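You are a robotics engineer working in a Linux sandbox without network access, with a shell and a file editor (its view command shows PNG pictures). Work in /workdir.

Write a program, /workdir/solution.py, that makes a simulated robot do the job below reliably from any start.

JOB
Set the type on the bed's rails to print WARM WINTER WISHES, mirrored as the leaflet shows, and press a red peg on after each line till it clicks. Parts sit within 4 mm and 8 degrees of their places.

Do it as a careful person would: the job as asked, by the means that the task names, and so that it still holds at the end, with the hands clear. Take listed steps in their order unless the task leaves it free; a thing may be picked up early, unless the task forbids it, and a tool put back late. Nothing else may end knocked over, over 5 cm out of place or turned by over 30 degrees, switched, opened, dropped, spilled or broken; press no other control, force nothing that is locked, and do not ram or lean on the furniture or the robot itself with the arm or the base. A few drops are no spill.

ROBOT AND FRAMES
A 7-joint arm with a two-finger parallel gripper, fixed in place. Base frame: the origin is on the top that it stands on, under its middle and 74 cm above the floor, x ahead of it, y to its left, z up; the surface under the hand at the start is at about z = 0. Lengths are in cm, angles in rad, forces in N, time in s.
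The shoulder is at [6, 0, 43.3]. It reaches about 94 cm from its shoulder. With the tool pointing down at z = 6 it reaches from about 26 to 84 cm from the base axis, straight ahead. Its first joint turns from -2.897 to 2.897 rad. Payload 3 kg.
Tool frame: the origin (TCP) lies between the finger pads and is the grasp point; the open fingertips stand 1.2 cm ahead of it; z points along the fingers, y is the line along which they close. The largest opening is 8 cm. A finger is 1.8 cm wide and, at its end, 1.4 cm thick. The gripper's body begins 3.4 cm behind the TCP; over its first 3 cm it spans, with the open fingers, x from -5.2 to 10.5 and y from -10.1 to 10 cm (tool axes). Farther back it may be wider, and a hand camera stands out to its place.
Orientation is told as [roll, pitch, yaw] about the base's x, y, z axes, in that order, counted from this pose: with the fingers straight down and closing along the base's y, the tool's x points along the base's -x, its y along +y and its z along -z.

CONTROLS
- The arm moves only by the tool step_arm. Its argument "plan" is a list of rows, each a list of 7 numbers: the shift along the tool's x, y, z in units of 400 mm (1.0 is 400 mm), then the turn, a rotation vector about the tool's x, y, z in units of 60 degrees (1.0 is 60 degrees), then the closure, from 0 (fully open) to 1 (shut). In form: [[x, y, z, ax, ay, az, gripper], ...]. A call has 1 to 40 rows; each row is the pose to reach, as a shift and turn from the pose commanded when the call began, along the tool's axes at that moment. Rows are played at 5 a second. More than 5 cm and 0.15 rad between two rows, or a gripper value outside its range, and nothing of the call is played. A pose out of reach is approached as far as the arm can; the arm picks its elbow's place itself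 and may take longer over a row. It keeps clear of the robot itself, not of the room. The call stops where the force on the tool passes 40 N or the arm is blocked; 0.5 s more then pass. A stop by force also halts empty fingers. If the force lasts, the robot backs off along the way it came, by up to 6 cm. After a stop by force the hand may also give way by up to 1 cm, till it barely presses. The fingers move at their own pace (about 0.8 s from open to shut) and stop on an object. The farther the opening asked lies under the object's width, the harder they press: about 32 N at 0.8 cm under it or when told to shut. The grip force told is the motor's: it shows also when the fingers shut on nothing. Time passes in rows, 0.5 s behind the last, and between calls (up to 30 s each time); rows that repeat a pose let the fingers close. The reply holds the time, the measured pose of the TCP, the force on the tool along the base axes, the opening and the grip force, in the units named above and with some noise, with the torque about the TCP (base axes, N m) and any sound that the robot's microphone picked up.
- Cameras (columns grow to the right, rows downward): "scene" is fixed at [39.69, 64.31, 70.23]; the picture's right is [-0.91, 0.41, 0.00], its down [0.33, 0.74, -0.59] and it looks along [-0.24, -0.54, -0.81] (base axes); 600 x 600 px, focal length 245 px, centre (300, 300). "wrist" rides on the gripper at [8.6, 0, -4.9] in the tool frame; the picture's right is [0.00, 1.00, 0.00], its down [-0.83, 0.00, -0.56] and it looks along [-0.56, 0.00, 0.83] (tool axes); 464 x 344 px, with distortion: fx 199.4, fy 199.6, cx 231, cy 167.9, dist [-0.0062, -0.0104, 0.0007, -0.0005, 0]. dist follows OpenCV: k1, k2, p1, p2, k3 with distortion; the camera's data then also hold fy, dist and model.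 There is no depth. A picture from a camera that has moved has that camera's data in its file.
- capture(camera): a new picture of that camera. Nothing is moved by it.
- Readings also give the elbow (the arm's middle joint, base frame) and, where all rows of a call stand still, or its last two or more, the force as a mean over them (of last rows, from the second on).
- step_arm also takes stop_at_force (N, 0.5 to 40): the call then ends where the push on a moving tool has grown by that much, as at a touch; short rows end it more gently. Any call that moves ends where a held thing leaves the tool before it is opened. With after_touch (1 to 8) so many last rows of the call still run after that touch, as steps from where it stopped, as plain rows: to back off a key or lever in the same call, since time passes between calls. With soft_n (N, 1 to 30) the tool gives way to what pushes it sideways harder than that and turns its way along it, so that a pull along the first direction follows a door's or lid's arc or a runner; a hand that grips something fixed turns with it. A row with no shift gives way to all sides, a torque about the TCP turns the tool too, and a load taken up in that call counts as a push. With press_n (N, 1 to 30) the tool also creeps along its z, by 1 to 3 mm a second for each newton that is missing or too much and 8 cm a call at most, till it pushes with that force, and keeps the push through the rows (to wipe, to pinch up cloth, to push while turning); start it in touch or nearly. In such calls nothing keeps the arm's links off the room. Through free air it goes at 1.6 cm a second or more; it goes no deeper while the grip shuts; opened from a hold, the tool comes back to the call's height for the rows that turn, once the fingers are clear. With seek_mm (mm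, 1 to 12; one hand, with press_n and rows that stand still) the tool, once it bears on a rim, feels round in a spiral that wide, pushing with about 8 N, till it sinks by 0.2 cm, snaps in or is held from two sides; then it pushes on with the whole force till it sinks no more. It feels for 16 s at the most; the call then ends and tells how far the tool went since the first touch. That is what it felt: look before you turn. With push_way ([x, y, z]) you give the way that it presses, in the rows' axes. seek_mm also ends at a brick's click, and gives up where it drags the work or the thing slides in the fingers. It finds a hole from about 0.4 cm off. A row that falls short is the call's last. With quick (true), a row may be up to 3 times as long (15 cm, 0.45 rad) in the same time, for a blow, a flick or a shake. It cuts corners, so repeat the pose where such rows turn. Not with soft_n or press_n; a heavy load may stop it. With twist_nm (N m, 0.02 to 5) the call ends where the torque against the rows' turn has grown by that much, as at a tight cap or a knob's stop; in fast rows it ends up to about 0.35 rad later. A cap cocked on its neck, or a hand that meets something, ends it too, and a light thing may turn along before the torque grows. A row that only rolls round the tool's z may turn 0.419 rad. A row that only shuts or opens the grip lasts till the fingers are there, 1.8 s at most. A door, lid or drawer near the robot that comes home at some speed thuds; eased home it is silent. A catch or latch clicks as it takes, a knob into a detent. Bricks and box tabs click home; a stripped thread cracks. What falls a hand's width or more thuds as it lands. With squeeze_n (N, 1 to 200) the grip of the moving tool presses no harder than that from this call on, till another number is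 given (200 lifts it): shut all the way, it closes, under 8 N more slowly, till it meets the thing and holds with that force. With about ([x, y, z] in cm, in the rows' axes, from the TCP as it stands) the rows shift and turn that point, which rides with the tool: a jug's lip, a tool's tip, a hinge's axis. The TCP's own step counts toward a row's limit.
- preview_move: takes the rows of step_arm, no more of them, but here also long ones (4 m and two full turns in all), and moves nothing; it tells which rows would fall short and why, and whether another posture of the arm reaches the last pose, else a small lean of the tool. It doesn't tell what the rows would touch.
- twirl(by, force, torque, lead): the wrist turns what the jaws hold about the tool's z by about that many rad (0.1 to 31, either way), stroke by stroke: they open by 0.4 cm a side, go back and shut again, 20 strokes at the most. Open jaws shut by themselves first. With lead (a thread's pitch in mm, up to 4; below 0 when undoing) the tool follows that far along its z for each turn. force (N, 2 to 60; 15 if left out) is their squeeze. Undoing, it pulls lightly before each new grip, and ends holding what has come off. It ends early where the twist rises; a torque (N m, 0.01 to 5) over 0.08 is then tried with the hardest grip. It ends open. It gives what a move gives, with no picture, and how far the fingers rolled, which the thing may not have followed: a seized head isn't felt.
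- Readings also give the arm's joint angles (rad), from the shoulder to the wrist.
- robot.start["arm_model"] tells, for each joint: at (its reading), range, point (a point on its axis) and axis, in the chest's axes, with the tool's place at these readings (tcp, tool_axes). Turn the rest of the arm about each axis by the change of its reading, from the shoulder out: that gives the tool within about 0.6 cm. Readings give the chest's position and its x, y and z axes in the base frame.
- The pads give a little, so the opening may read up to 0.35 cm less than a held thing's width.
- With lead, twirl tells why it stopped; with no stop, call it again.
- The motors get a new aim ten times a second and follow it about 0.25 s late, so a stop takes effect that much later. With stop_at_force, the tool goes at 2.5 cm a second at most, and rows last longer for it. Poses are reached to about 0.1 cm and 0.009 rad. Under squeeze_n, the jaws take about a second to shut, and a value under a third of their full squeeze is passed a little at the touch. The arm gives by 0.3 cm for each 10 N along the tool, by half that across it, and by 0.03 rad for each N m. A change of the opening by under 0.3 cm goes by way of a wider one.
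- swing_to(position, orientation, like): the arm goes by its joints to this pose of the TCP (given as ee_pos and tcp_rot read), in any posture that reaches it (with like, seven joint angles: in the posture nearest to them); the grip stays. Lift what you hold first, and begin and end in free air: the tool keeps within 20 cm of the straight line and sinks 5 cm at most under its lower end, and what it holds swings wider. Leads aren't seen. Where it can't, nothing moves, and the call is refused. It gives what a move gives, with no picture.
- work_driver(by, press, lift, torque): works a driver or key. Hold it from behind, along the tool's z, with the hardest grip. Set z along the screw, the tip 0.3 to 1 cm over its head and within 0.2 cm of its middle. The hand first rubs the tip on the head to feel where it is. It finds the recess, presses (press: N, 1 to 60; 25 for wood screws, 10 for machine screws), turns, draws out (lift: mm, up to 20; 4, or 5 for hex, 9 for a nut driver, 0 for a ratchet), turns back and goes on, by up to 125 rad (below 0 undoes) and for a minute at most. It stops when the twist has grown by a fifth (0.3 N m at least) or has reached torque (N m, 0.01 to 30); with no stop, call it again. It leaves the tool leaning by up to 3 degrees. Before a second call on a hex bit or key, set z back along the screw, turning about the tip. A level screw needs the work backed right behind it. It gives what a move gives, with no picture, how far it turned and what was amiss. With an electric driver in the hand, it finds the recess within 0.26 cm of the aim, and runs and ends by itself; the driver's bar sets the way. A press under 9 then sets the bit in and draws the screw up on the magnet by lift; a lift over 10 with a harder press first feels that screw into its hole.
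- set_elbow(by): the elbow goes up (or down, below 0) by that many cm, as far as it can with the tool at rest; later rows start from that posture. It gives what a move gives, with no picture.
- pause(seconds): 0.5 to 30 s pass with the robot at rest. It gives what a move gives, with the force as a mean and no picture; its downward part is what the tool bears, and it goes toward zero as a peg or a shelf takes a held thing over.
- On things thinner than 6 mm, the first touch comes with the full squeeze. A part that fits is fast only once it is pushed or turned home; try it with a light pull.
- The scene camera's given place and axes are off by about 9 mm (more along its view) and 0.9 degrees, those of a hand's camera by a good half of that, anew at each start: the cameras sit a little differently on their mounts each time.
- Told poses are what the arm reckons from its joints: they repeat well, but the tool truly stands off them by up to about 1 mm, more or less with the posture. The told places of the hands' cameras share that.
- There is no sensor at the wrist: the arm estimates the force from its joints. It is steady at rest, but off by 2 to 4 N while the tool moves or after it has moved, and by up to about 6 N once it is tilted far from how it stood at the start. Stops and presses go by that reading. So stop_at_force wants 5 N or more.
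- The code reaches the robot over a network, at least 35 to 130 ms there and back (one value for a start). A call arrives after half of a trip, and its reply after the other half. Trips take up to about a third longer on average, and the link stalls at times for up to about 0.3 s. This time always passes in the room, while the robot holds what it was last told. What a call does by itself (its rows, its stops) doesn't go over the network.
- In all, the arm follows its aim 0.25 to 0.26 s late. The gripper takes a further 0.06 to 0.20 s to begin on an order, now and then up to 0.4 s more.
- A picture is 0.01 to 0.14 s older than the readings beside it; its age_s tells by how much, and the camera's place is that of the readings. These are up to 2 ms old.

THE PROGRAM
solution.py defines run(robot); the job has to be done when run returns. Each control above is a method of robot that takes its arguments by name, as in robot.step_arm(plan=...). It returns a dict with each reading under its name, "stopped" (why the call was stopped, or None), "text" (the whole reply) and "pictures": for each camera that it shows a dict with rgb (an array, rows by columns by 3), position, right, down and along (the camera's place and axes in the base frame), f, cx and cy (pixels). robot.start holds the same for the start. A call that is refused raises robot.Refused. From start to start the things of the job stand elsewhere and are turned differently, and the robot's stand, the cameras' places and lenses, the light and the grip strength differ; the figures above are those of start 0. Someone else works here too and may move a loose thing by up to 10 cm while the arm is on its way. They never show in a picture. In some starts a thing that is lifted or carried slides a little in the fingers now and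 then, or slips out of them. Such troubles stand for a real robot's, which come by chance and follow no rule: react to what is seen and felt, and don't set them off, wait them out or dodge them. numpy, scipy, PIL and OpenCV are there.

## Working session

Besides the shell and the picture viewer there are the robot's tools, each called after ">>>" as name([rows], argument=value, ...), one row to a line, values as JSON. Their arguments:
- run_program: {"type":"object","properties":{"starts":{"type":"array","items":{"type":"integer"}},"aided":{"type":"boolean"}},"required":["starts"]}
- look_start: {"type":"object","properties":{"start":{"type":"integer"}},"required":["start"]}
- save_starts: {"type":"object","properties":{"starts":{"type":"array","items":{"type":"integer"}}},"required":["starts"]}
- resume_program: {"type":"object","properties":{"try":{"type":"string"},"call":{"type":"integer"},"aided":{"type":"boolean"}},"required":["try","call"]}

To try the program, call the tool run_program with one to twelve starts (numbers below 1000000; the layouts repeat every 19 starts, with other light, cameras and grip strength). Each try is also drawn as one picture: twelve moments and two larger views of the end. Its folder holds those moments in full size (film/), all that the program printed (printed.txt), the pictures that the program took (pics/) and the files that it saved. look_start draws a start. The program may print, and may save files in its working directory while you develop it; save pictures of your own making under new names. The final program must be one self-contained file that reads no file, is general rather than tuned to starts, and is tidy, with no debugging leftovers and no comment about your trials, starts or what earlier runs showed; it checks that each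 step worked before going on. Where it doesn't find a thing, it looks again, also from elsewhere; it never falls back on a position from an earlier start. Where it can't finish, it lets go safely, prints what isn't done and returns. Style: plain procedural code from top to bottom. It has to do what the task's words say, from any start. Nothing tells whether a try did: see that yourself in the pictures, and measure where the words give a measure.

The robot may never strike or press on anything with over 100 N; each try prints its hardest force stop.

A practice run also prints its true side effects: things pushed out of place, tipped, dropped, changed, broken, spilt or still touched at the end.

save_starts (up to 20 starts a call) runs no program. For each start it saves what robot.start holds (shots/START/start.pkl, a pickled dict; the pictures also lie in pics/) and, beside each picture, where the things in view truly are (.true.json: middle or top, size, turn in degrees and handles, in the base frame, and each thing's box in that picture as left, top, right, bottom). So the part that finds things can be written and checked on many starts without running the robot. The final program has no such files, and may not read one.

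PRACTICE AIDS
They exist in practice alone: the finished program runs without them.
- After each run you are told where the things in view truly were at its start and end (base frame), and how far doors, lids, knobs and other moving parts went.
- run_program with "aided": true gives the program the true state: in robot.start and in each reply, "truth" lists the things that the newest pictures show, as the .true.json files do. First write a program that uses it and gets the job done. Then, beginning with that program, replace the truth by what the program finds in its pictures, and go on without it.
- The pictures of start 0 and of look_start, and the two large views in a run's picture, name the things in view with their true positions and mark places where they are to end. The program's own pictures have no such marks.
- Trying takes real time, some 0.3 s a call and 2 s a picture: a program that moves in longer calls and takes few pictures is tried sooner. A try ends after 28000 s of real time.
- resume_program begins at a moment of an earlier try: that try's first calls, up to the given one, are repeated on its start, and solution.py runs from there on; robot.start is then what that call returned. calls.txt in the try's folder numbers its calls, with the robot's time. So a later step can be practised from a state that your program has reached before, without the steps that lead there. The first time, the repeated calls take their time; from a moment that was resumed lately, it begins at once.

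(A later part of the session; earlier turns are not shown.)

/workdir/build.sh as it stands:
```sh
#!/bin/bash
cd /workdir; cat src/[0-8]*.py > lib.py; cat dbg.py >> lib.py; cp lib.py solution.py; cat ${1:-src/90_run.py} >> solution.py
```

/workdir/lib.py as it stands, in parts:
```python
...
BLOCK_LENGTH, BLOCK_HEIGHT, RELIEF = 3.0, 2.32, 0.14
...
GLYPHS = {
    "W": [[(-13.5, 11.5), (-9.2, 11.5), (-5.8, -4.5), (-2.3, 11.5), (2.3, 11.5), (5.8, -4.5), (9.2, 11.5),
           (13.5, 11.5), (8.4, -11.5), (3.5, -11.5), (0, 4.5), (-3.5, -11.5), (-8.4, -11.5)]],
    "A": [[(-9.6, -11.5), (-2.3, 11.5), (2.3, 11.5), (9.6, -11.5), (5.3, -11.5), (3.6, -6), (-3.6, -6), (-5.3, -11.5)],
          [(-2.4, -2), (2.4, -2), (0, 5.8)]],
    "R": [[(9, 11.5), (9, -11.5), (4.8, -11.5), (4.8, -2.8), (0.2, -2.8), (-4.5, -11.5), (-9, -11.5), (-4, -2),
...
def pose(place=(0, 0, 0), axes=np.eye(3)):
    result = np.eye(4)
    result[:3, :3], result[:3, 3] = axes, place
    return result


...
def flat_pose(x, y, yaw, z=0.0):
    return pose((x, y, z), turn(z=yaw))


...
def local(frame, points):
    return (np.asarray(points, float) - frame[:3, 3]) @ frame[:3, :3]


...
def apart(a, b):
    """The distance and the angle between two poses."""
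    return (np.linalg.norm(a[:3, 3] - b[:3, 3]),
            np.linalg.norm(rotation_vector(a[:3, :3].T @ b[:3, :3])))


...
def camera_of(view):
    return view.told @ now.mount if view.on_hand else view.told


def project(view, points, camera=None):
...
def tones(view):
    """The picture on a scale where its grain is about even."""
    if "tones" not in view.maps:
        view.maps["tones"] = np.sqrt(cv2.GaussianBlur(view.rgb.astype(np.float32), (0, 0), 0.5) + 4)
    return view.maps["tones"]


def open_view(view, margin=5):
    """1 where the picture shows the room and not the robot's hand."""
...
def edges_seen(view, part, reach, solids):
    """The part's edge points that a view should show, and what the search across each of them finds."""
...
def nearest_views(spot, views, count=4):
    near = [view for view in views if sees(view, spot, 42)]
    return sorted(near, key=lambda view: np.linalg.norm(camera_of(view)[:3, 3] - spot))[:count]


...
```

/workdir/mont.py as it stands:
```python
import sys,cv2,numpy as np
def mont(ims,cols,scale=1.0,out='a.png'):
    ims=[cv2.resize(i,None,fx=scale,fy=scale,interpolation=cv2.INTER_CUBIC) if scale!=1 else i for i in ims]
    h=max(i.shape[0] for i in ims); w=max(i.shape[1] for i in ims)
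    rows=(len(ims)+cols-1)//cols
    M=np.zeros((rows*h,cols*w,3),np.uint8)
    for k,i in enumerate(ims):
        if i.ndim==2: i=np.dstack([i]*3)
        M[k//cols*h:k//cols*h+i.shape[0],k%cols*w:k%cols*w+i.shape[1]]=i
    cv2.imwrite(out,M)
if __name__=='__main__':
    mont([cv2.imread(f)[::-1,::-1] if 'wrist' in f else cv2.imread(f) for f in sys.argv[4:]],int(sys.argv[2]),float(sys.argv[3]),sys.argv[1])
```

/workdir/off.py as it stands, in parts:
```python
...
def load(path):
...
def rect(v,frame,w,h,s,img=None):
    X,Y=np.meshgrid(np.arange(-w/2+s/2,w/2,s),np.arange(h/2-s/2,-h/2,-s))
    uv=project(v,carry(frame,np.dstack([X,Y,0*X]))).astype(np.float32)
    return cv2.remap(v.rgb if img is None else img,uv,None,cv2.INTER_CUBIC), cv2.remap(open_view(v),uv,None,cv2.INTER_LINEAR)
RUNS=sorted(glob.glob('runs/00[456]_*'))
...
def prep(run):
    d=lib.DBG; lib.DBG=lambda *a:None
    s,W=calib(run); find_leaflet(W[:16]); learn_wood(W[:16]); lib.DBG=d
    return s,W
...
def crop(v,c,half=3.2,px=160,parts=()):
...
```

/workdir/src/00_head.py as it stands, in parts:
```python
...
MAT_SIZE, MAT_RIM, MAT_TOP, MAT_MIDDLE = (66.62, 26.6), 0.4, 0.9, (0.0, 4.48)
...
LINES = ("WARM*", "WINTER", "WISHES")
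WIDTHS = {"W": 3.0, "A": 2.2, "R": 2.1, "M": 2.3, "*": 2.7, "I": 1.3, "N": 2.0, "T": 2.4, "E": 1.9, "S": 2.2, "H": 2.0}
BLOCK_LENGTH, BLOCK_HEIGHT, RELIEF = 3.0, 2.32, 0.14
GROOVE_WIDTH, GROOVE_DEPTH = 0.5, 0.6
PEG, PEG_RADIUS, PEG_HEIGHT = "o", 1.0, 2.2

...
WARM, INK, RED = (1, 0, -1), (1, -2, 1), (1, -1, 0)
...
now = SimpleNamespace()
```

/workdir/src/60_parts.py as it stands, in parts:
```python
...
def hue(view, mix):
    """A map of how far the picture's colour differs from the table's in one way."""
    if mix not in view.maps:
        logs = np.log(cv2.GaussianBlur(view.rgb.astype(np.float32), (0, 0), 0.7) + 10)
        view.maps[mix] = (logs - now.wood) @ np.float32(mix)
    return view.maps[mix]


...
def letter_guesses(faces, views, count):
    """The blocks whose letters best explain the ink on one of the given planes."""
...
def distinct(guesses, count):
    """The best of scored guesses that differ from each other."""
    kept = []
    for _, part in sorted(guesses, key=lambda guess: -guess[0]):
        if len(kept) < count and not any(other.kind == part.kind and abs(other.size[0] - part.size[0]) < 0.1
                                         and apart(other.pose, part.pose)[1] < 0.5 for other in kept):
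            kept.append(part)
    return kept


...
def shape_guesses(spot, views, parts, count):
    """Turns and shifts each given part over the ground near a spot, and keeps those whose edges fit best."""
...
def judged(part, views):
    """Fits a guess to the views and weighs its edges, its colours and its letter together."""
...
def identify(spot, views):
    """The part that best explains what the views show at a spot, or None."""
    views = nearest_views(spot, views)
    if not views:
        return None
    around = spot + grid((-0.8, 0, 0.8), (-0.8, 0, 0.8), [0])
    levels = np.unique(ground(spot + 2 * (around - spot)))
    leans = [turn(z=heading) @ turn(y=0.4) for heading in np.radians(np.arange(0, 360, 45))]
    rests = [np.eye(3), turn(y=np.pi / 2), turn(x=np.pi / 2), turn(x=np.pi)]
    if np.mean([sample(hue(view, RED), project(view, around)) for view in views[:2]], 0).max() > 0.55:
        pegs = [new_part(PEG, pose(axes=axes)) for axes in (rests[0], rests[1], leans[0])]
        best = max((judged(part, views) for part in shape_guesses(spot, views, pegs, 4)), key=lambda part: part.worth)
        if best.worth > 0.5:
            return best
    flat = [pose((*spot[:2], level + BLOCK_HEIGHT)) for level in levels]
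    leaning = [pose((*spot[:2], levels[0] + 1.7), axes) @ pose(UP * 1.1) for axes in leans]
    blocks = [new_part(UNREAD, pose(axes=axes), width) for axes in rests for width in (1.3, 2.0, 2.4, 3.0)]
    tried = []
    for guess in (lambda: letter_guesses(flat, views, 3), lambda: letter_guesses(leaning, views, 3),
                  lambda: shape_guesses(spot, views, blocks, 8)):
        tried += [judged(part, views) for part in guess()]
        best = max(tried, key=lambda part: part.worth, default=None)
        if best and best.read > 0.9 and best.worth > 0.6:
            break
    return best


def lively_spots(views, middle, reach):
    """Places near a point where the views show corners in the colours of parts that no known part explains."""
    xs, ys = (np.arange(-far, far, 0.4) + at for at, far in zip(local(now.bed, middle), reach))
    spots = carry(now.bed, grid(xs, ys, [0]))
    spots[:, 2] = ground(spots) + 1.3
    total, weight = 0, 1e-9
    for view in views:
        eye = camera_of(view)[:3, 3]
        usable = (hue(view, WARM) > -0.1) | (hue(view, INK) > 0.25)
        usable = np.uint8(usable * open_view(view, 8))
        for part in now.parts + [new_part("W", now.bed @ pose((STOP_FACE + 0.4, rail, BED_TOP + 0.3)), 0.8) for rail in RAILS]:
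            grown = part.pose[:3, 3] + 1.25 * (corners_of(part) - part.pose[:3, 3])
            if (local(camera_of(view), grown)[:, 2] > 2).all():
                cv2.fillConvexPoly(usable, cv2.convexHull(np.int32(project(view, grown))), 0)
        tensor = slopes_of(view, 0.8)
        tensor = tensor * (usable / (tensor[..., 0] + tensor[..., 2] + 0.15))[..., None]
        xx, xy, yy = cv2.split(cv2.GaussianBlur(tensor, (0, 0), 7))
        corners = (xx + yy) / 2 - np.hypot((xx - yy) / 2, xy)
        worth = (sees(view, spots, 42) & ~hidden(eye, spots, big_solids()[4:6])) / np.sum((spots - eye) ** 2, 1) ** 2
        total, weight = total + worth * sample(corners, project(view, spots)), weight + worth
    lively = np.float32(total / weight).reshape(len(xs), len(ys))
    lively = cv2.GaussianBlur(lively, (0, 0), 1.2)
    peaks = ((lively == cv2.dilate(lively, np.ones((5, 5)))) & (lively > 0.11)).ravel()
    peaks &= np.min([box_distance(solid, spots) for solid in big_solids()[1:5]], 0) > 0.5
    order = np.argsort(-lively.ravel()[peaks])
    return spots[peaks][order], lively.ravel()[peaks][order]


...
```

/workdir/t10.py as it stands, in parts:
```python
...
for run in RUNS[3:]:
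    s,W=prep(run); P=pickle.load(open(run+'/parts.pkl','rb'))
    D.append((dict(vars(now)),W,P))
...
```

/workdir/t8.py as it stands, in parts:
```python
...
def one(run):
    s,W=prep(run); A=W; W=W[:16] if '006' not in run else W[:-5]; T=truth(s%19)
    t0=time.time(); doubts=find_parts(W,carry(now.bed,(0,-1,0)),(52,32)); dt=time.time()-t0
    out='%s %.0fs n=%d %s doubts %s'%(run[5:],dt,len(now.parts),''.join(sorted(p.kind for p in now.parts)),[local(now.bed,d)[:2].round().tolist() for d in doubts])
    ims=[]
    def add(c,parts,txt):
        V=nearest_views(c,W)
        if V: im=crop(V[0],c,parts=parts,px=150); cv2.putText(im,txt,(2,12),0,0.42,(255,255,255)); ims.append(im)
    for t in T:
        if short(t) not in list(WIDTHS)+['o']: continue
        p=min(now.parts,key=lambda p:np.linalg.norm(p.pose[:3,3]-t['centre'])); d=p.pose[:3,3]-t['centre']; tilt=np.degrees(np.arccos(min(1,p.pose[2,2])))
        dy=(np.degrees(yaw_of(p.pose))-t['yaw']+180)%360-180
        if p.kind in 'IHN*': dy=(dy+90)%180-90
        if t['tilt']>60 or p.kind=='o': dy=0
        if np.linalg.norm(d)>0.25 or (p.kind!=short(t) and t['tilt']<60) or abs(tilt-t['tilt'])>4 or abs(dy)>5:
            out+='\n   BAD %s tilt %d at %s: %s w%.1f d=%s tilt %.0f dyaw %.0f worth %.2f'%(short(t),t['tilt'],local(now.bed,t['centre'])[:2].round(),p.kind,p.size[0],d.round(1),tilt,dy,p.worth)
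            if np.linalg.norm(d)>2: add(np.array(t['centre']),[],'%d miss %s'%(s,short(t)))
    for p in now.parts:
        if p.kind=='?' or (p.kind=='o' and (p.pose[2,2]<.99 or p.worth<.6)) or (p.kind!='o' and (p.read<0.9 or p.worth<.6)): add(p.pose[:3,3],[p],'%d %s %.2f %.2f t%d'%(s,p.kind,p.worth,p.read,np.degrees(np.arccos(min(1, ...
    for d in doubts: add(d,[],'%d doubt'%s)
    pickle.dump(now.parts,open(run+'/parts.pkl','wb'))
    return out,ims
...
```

```bash
cd /workdir && python3 - <<'EOF'
s=open('src/00_head.py').read()
s=s.replace('{"W": 3.0, "A": 2.2, "R": 2.1, "M": 2.3, "*": 2.7, "I": 1.3, "N": 2.0, "T": 2.4, "E": 1.9, "S": 2.2, "H": 2.0}','{"W": 3.02, "A": 2.22, "R": 2.12, "M": 2.32, "*": 2.73, "I": 1.31, "N": 2.04, "T": 2.35, "E": 1.93,\n          "S": 2.18, "H": 2.01}')
s=s.replace("3.0, 2.32, 0.14","3.0, 2.28, 0.18").replace("GROOVE_DEPTH = 0.5, 0.6","GROOVE_DEPTH = 0.48, 0.68").replace('"o", 1.0, 2.2','"o", 1.04, 2.2')
open('src/00_head.py','w').write(s)
s=open('src/60_parts.py').read()
s=s.replace('''                                         and apart(other.pose, part.pose)[1] < 0.5 for other in kept):''','''                                         and np.all(np.less(apart(other.pose, part.pose), (0.6, 0.35))) for other in kept):''')
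s=s.replace('''    for guess in (lambda: letter_guesses(flat, views, 3), lambda: letter_guesses(leaning, views, 3),
                  lambda: shape_guesses(spot, views, blocks, 8)):
        tried += [judged(part, views) for part in guess()]
        best = max(tried, key=lambda part: part.worth, default=None)
        if best and best.read > 0.9 and best.worth > 0.6:
            break
    return best
''','''    tried = [judged(part, views) for face in flat for part in letter_guesses([face], views, 2)]
    if len(levels) > 1 or not any(part.read > 0.9 and part.worth > 0.75 for part in tried):
        tried += [judged(part, views) for part in letter_guesses(leaning, views, 6)]
    if not any(part.read > 0.85 and part.worth > 0.6 for part in tried):
        tried += [judged(part, views) for part in shape_guesses(spot, views, blocks, 10)]
    return max(tried, key=lambda part: part.worth)
''').replace("    tried = []\n","")
s=s.replace('''        usable = np.uint8(usable * open_view(view, 8))
''','''        usable = np.uint8(cv2.dilate(np.uint8(usable), np.ones((3, 3))) * open_view(view, 8))
''').replace("(hue(view, WARM) > -0.1) | (hue(view, INK) > 0.25)","(hue(view, WARM) > -0.1) | (hue(view, INK) > 0.2)")
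s=s.replace("tensor[..., 2] + 0.15))","tensor[..., 2] + 0.3))")
s=s.replace('''        corners = (xx + yy) / 2 - np.hypot((xx - yy) / 2, xy)
''','''        corners = (xx + yy) / 2 - np.hypot((xx - yy) / 2, xy)
        corners += cv2.GaussianBlur(usable * np.float32(hue(view, INK) > 0.2) / 3, (0, 0), 7)
''').replace("(lively > 0.11)","(lively > 0.08)")
open('src/60_parts.py','w').write(s)
s=open('t8.py').read()
s=s.replace("p.pose[2,2]<.99 or p.worth<.6","p.pose[2,2]<.99 or p.worth<.55").replace("if p.kind=='?' or (","if (p.kind=='?' and (p.worth<.55 or abs(p.pose[2,0])<.99)) or (").replace("(p.kind!='o' and (p.read<0.9 or p.worth<.6))","(p.kind in WIDTHS and (p.read<0.85 or p.worth<.6))")
s=s.replace("out='%s %.0fs n=%d","doubts=[d for d in doubts if np.linalg.norm(np.abs(local(now.bed,d)[:2]-MAT_MIDDLE)-np.array(MAT_SIZE)/2)>2]; out='%s %.0fs n=%d")
open('t8.py','w').write(s)
EOF
./build.sh exp1.py; export OMP_NUM_THREADS=1 OPENBLAS_NUM_THREADS=1; python3 t8.py
```

```text
004_start0 5s n=19 *AEEHIIMNRRSSTWWWoo doubts [[-9.0, -23.0]]
004_start15 7s n=18 *AEEHIIMNRRSTWWooo doubts []
   BAD W tilt 21 at [-29. -11.]: W w3.0 d=[-0.1 -0.1  0. ] tilt 26 dyaw -0 worth 0.77
   BAD W tilt 29 at [-2. 19.]: o w2.1 d=[15.  11.2  0.2] tilt 0 dyaw 0 worth 0.59
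004_start6 4s n=20 *?EEHIIMNRRSSTWWWooo doubts []
005_start1 8s n=19 *?AEEHIIMNRRSSTWooo doubts [[37.0, 7.0]]
   BAD W tilt 19 at [36.  6.]: W w3.0 d=[-1.2 -6.  -0.5] tilt 0 dyaw 56 worth 0.94
005_start10 7s n=20 *??AEEHIIMNRSTWWWooo doubts [[-19.0, 27.0]]
005_start11 6s n=20 *?AEEHIIMNRSSTWWWooo doubts []
005_start2 7s n=19 *?AEEHIIMNRRSTWWWoo doubts [[-25.0, -9.0]]
   BAD N tilt 19 at [-29.  20.]: N w2.0 d=[-0.1  0.3  0.2] tilt 24 dyaw 1 worth 0.49
005_start3 10s n=20 ?AEEHIIMNRRSSTWWWooo doubts []
   BAD * tilt 90 at [23. 21.]: ? w3.0 d=[-0.2 -0.1  0.1] tilt 89 dyaw 0 worth 0.47
005_start4 5s n=20 *AEEHIIMNRRSSTWWWooo doubts []
005_start5 6s n=19 *?EEHIMNRRSSTWWWooo doubts []
   BAD A tilt 90 at [-19. -13.]: o w2.1 d=[ 3.5  1.4 -0. ] tilt 0 dyaw 0 worth 0.55
005_start7 5s n=20 *?AEEHIIMNRRSSTWWooo doubts []
   BAD W tilt 0 at [-20. -23.]: ? w3.0 d=[-0.2 -0.  -0.1] tilt 0 dyaw -90 worth 0.64
005_start8 6s n=19 *?AEEHIMNRSSTWWWooo doubts []
   BAD I tilt 0 at [-23.  18.]: o w2.1 d=[-0.8  4.  -0.1] tilt 0 dyaw 0 worth 0.60
005_start9 6s n=20 *AEEHIIMNRRSSTWWWooo doubts [[-20.0, 27.0]]
006_start13 6s n=20 *??EEHIIMNRRSTWWWooo doubts []
   BAD R tilt 0 at [-32.   6.]: R w2.1 d=[-0.2  0.2 -0.1] tilt 0 dyaw -0 worth 0.93
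006_start14 6s n=20 *?AEEHIINRRSSTWWWooo doubts []
006_start16 7s n=19 *??AEEHIINRRSSWWWoo doubts [[21.0, 18.0]]
   BAD H tilt 21 at [ 4. 20.]: H w2.0 d=[0.  0.  0.2] tilt 26 dyaw -0 worth 0.45
006_start17 9s n=17 ??AEHIIMNRRSTWWoo doubts [[-14.0, 21.0], [-6.0, -13.0], [6.0, 20.0]]
   BAD * tilt 0 at [30. 15.]: ? w2.0 d=[-0.3  0.3 -0.1] tilt 0 dyaw 179 worth 0.57
   BAD W tilt 20 at [ -6. -11.]: I w1.3 d=[12.   8.7  0.4] tilt 0 dyaw -45 worth 0.93
   BAD S tilt 29 at [ 6. 19.]: I w1.3 d=[-6.8 -0.9  0.2] tilt 0 dyaw 70 worth 1.03
006_start18 8s n=20 *??AEEHIIMNRRSWWWooo doubts []
006_start19 5s n=21 *?AEEHIIMNRRSSTWWWooo doubts []
006_start25 6s n=21 ???EEHIIMNRRSSTWWWooo doubts []
   BAD * tilt 0 at [16.  1.]: ? w3.0 d=[-0.  -0.2 -0.1] tilt 0 dyaw 90 worth 0.64
006_start34 5s n=19 *AEEHIIMNRRSSTWWooo doubts [[-2.0, 21.0]]
   BAD W tilt 29 at [-2. 19.]: o w2.1 d=[15.2 11.2  0.2] tilt 0 dyaw 0 worth 0.62
```

View /workdir/a.png

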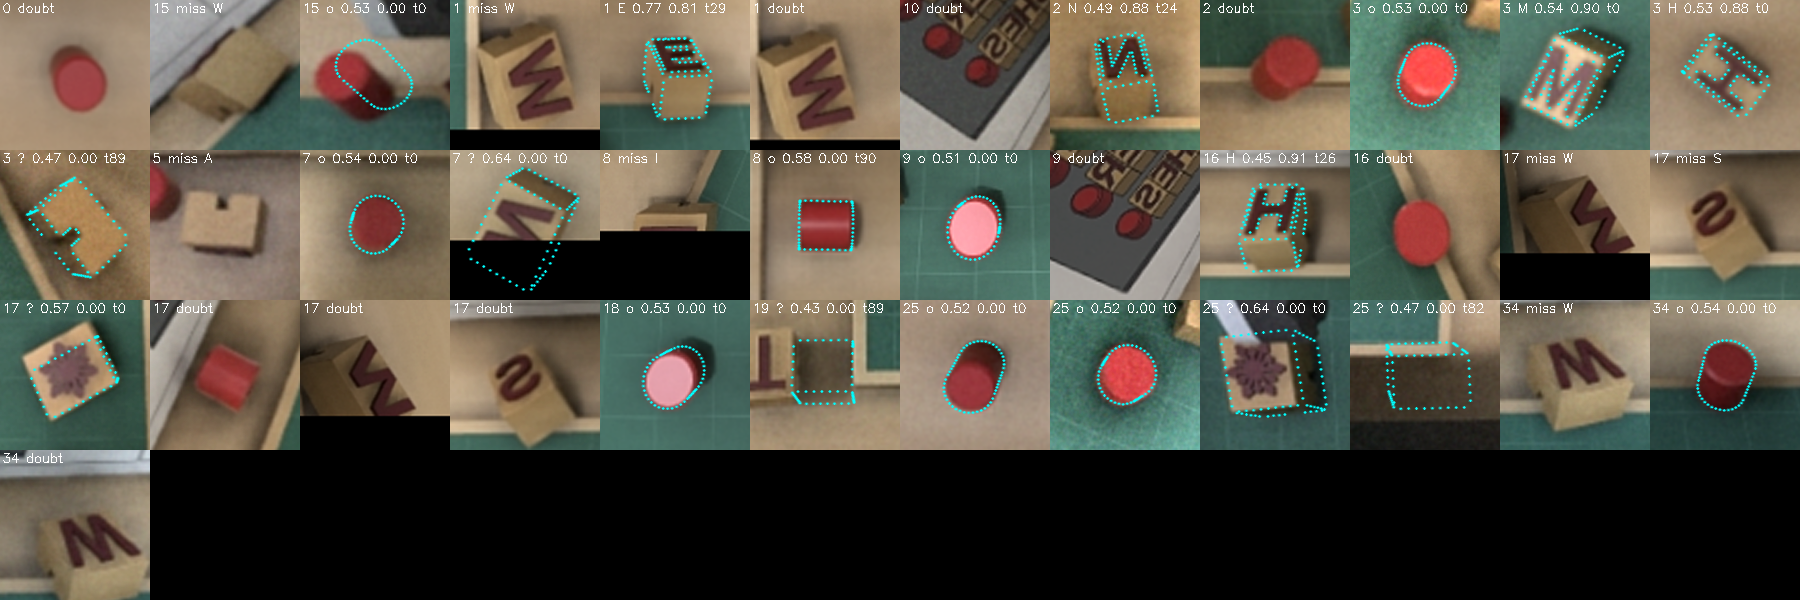

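```bash
cd /workdir && cat > t11.py <<'EOF'
from off import *
acc=[];ims=[];res=[]
for run in RUNS[3:]:
    s,W=prep(run); P=pickle.load(open(run+'/parts.pkl','rb')); now.parts=P
    for p in P:
        c=p.pose[:3,3]
        for v in nearest_views(c,W):
            e=camera_of(v)[:3,3]-c; d=np.linalg.norm(e)
            if p.kind=='*' and p.read>.9 and d<22 and e[2]/d>.85:
                for r in range(6):
                    im,m=rect(v,p.pose@flat_pose(0,0,r*np.pi/3,BLOCK_HEIGHT/2-.04),3,3,0.01,tones(v)[...,1].copy())
                    if m.min()>.99: acc.append((im-np.percentile(im,20))/(np.percentile(im,70)-np.percentile(im,20))*(20/d)**4)
            if p.kind=='o' and p.pose[2,2]>.99 and d<24:
                sp,pl,n,w,_=edges_seen(v,p,2,[]); r=((pl-project(v,sp))*n).sum(1)
                res+=list(zip(local(p.pose,sp)[:,2],r,w))
                if d<17.5 and len(ims)<8 and len(sp)>40: ims.append(crop(v,c,half=2.2,px=300,parts=[p]))
res=np.array(res)
for lo,hi in ((-1.2,-1.05),(-1.05,-.5),(-.5,.5),(.5,1.05),(1.05,1.2)):
    k=(res[:,0]>lo)&(res[:,0]<=hi); print(lo,hi,k.sum(),np.percentile(res[k,1],[10,50,90]),res[k,2].mean())
a=np.sum(acc,0); a=(a+a[::-1])/2; a=(a-a.min())/(np.percentile(a,80)-a.min()); print(len(acc))
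a=np.dstack([np.clip(a*200,0,255).astype(np.uint8)]*3).copy(); b=a.copy()
cv2.polylines(b,[np.int32(np.array(GLYPHS['*'][0])*10+150)],True,(0,255,255))
mont(ims+[a,b],5,1.2,'a.png')
EOF
python3 t11.py
```

```text
-1.2 -1.05 1341 [-0.535  0.114  0.835] 0.9261880517894878
-1.05 -0.5 322 [-0.64   0.068  0.942] 0.914137206647707
-0.5 0.5 642 [-0.474  0.34   1.142] 0.9309923078783576
0.5 1.05 314 [-0.014  0.716  1.321] 0.9366516618971612
1.05 1.2 1479 [-1.274 -0.102  0.675] 0.9508230038090503
76
```

View /workdir/a.png

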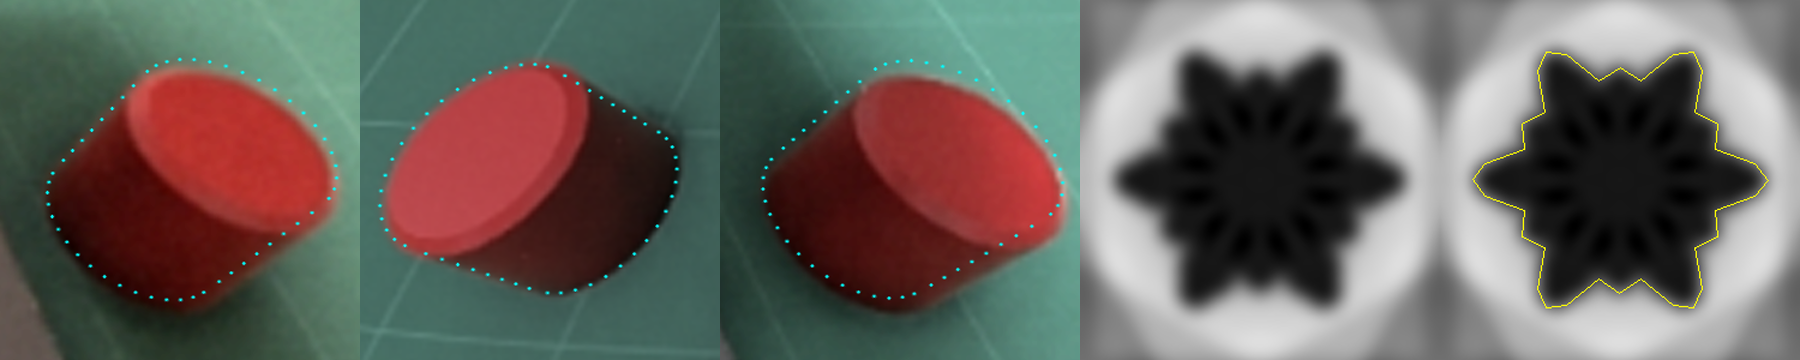

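```bash
cd /workdir && ls && wc -l src/*.py && cat build.sh dbg.py && cat src/00_head.py src/10_geom.py
```

```text
a.png
b.png
base.py
build.sh
c.png
c6.pkl
cal.pkl
dbg.py
exp1.py
exp2.py
geo.py
glyphs.pkl
lib.py
mont.py
off.py
pics
runs
shots
solution.py
src
start0
t1.py
t10.py
t11.py
t2.py
t3.py
t4.py
t5.py
t6.py
t7.py
t8.py
t9.py
v1.py
   65 src/00_head.py
   73 src/10_geom.py
  139 src/20_arm.py
   98 src/30_move.py
  105 src/40_cam.py
   88 src/50_edges.py
   76 src/55_bed.py
  380 src/60_parts.py
 1024 total
#!/bin/bash
cd /workdir; cat src/[0-8]*.py > lib.py; cat dbg.py >> lib.py; cp lib.py solution.py; cat ${1:-src/90_run.py} >> solution.py


import pickle as _pk, time as _tm
_T0 = _tm.time(); _N = [0]; _V = []
def DBG(*a):
    with open("log.txt", "a") as f: print('[%6.1f %6.1f]' % (_tm.time() - _T0, getattr(now, 'reply', {}).get('clock', 0)), *[np.round(x, 2).tolist() if isinstance(x, (np.ndarray, float)) else x for x in a], file=f)
def SAVE(view):
    view.number = _N[0]; _N[0] += 1; _V.append(view)
    with open('views.pkl', 'ab') as f:
        _pk.dump({k: v for k, v in vars(view).items() if k in ('told', 'on_hand', 'tool', 'opening', 'rgb', 'focal', 'centre', 'dist', 'number')}, f)
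"""Sets WARM WINTER WISHES in wooden type on the bed's rails and pegs each line.

Lengths are in cm and angles in rad. A pose is a 4 x 4 matrix in the base frame.
The bed's frame lies on the table under the bed's middle, with x along the rails
toward the brass stops and y toward the leaflet. A block's frame lies in its middle,
with x along its groove, y toward the head of its letter and z out of its face.
"""
from functools import lru_cache
from types import SimpleNamespace

import cv2
import numpy as np
from scipy.optimize import least_squares
from scipy.spatial.transform import Rotation

MAT_SIZE, MAT_RIM, MAT_TOP, MAT_MIDDLE = (66.62, 26.6), 0.4, 0.9, (0.0, 4.48)
BED_SIZE, BED_TOP = (23.1, 15.22), 1.9
RAILS, RAIL_TOP = (4.8, 0.0, -4.8), 2.5
STUDS, STUD_TOP = (-6.94, -7.12, -7.02), 3.1
STOP_SIZE, STOP_TOP, STOP_FACE = (0.8, 3.0), 3.3, 7.0
LEAFLET_SIZE, LEAFLET_LEAN, LEAFLET_FOOT = (42.0, 29.7), 0.52, (0.0, 23.5)
PLATE = ((-25.0, -12.6, 0.0), (15.0, 21.7, 10.0))

LINES = ("WARM*", "WINTER", "WISHES")
WIDTHS = {"W": 3.02, "A": 2.22, "R": 2.12, "M": 2.32, "*": 2.73, "I": 1.31, "N": 2.04, "T": 2.35, "E": 1.93,
          "S": 2.18, "H": 2.01}
BLOCK_LENGTH, BLOCK_HEIGHT, RELIEF = 3.0, 2.28, 0.18
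GROOVE_WIDTH, GROOVE_DEPTH = 0.48, 0.68
PEG, PEG_RADIUS, PEG_HEIGHT = "o", 1.04, 2.2

# Outlines of the mirrored letters in mm, clockwise, with their holes counterclockwise.
GLYPHS = {
    "W": [[(-13.5, 11.5), (-9.2, 11.5), (-5.8, -4.5), (-2.3, 11.5), (2.3, 11.5), (5.8, -4.5), (9.2, 11.5),
           (13.5, 11.5), (8.4, -11.5), (3.5, -11.5), (0, 4.5), (-3.5, -11.5), (-8.4, -11.5)]],
    "A": [[(-9.6, -11.5), (-2.3, 11.5), (2.3, 11.5), (9.6, -11.5), (5.3, -11.5), (3.6, -6), (-3.6, -6), (-5.3, -11.5)],
          [(-2.4, -2), (2.4, -2), (0, 5.8)]],
    "R": [[(9, 11.5), (9, -11.5), (4.8, -11.5), (4.8, -2.8), (0.2, -2.8), (-4.5, -11.5), (-9, -11.5), (-4, -2),
           (-7.2, 0.5), (-8.2, 4.5), (-7, 9), (-2.5, 11.5)],
          [(4.8, 7.6), (-2, 7.6), (-4, 4.4), (-2, 1.2), (4.8, 1.2)]],
    "M": [[(-10.1, 11.5), (-4.5, 11.5), (0, -3.5), (4.5, 11.5), (10.1, 11.5), (10.1, -11.5), (6.2, -11.5), (6.2, 4),
           (1.4, -11.5), (-1.4, -11.5), (-6.2, 4), (-6.2, -11.5), (-10.1, -11.5)]],
    "*": [[(radius * np.cos(np.radians(arm + by)), -radius * np.sin(np.radians(arm + by))) for arm in range(0, 360, 60)
           for by, radius in ((0, 12.3), (7, 11.3), (18, 8.4), (30, 9.4), (42, 8.4), (53, 11.3))]],
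    "I": [[(-2.1, 11.5), (2.1, 11.5), (2.1, -11.5), (-2.1, -11.5)]],
    "N": [[(-8.6, 11.5), (-4.5, 11.5), (-4.5, -5), (3.7, 11.5), (8.6, 11.5), (8.6, -11.5), (4.5, -11.5), (4.5, 5),
           (-3.7, -11.5), (-8.6, -11.5)]],
    "T": [[(-8.4, 11.5), (8.4, 11.5), (8.4, 7.6), (2.1, 7.6), (2.1, -11.5), (-2.1, -11.5), (-2.1, 7.6), (-8.4, 7.6)]],
    "E": [[(-7.5, 11.5), (8, 11.5), (8, -11.5), (-8, -11.5), (-8, -7.7), (3.8, -7.7), (3.8, -2), (-6.5, -2),
           (-6.5, 2), (3.8, 2), (3.8, 7.6), (-7.5, 7.6)]],
    "S": [[(-7.8, 5.6), (-6, 9.6), (-2, 11.7), (2, 11.7), (6, 9.6), (7.7, 5), (6, 0.7), (2, -1.5), (-2.5, -2.8),
           (-4.2, -5), (-2.5, -7.5), (0.5, -8), (3.5, -7), (4.8, -4.6), (8.6, -5.4), (6.5, -9.7), (2, -11.9),
           (-2, -11.9), (-6.5, -9.7), (-8.5, -5), (-6.5, -0.5), (-2, 1.7), (2, 2.9), (3.3, 5), (2, 7.2), (0, 7.8),
           (-2.7, 7), (-3.8, 4.9)]],
    "H": [[(-8.6, 11.5), (-4.3, 11.5), (-4.3, 2.5), (4.3, 2.5), (4.3, 11.5), (8.6, 11.5), (8.6, -11.5), (4.3, -11.5),
           (4.3, -1.6), (-4.3, -1.6), (-4.3, -11.5), (-8.6, -11.5)]],
}

UNREAD = "?"
CREASE, ROUND, DARK, GLYPH = range(4)
WARM, INK, RED = (1, 0, -1), (1, -2, 1), (1, -1, 0)
CAMERA_AT, SIGHT_TILT = (8.6, 0.0, -4.9), 0.42
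DOWN = np.diag([-1.0, 1.0, -1.0])
UP = np.array([0.0, 0.0, 1.0])

now = SimpleNamespace()


# ---------------------------------------------------------------- geometry

def pose(place=(0, 0, 0), axes=np.eye(3)):
    result = np.eye(4)
    result[:3, :3], result[:3, 3] = axes, place
    return result


def turn(x=0.0, y=0.0, z=0.0):
    return Rotation.from_rotvec([x, y, z]).as_matrix()


def flat_pose(x, y, yaw, z=0.0):
    return pose((x, y, z), turn(z=yaw))


def nudge(step):
    """The small motion given as a shift and a rotation vector."""
    return pose(step[:3], turn(*step[3:6]))


def shifted(frame, by):
    return pose(frame[:3, 3] + by, frame[:3, :3])


def carry(frame, points):
    return np.asarray(points, float) @ frame[:3, :3].T + frame[:3, 3]


def local(frame, points):
    return (np.asarray(points, float) - frame[:3, 3]) @ frame[:3, :3]


def yaw_of(frame):
    return np.arctan2(frame[1, 0], frame[0, 0])


def rotation_vector(axes):
    return Rotation.from_matrix(axes).as_rotvec()


def apart(a, b):
    """The distance and the angle between two poses."""
    return (np.linalg.norm(a[:3, 3] - b[:3, 3]),
            np.linalg.norm(rotation_vector(a[:3, :3].T @ b[:3, :3])))


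def unit(vectors):
    vectors = np.asarray(vectors, float)
    return vectors / np.maximum(np.linalg.norm(vectors, axis=-1, keepdims=True), 1e-9)


def grid(*ranges):
    return np.stack(np.meshgrid(*ranges, indexing="ij"), -1).reshape(-1, len(ranges))


def box(low, high, frame=np.eye(4)):
    """A box between two corners, as the pose of its middle and its half sizes."""
    low, high = np.array(low, float), np.array(high, float)
    return frame @ pose((low + high) / 2), (high - low) / 2


def box_distance(solid, points):
    beyond = np.abs(local(solid[0], points)) - solid[1]
    return np.linalg.norm(np.maximum(beyond, 0), axis=-1) + np.minimum(beyond.max(-1), 0)


def box_skin(low, high, spacing):
    """Points spread over the faces of a box."""
    points = grid(*[np.linspace(a, b, int(np.ceil((b - a) / spacing)) + 1) for a, b in zip(low, high)])
    return points[(np.isclose(points, low) | np.isclose(points, high)).any(1)]
```

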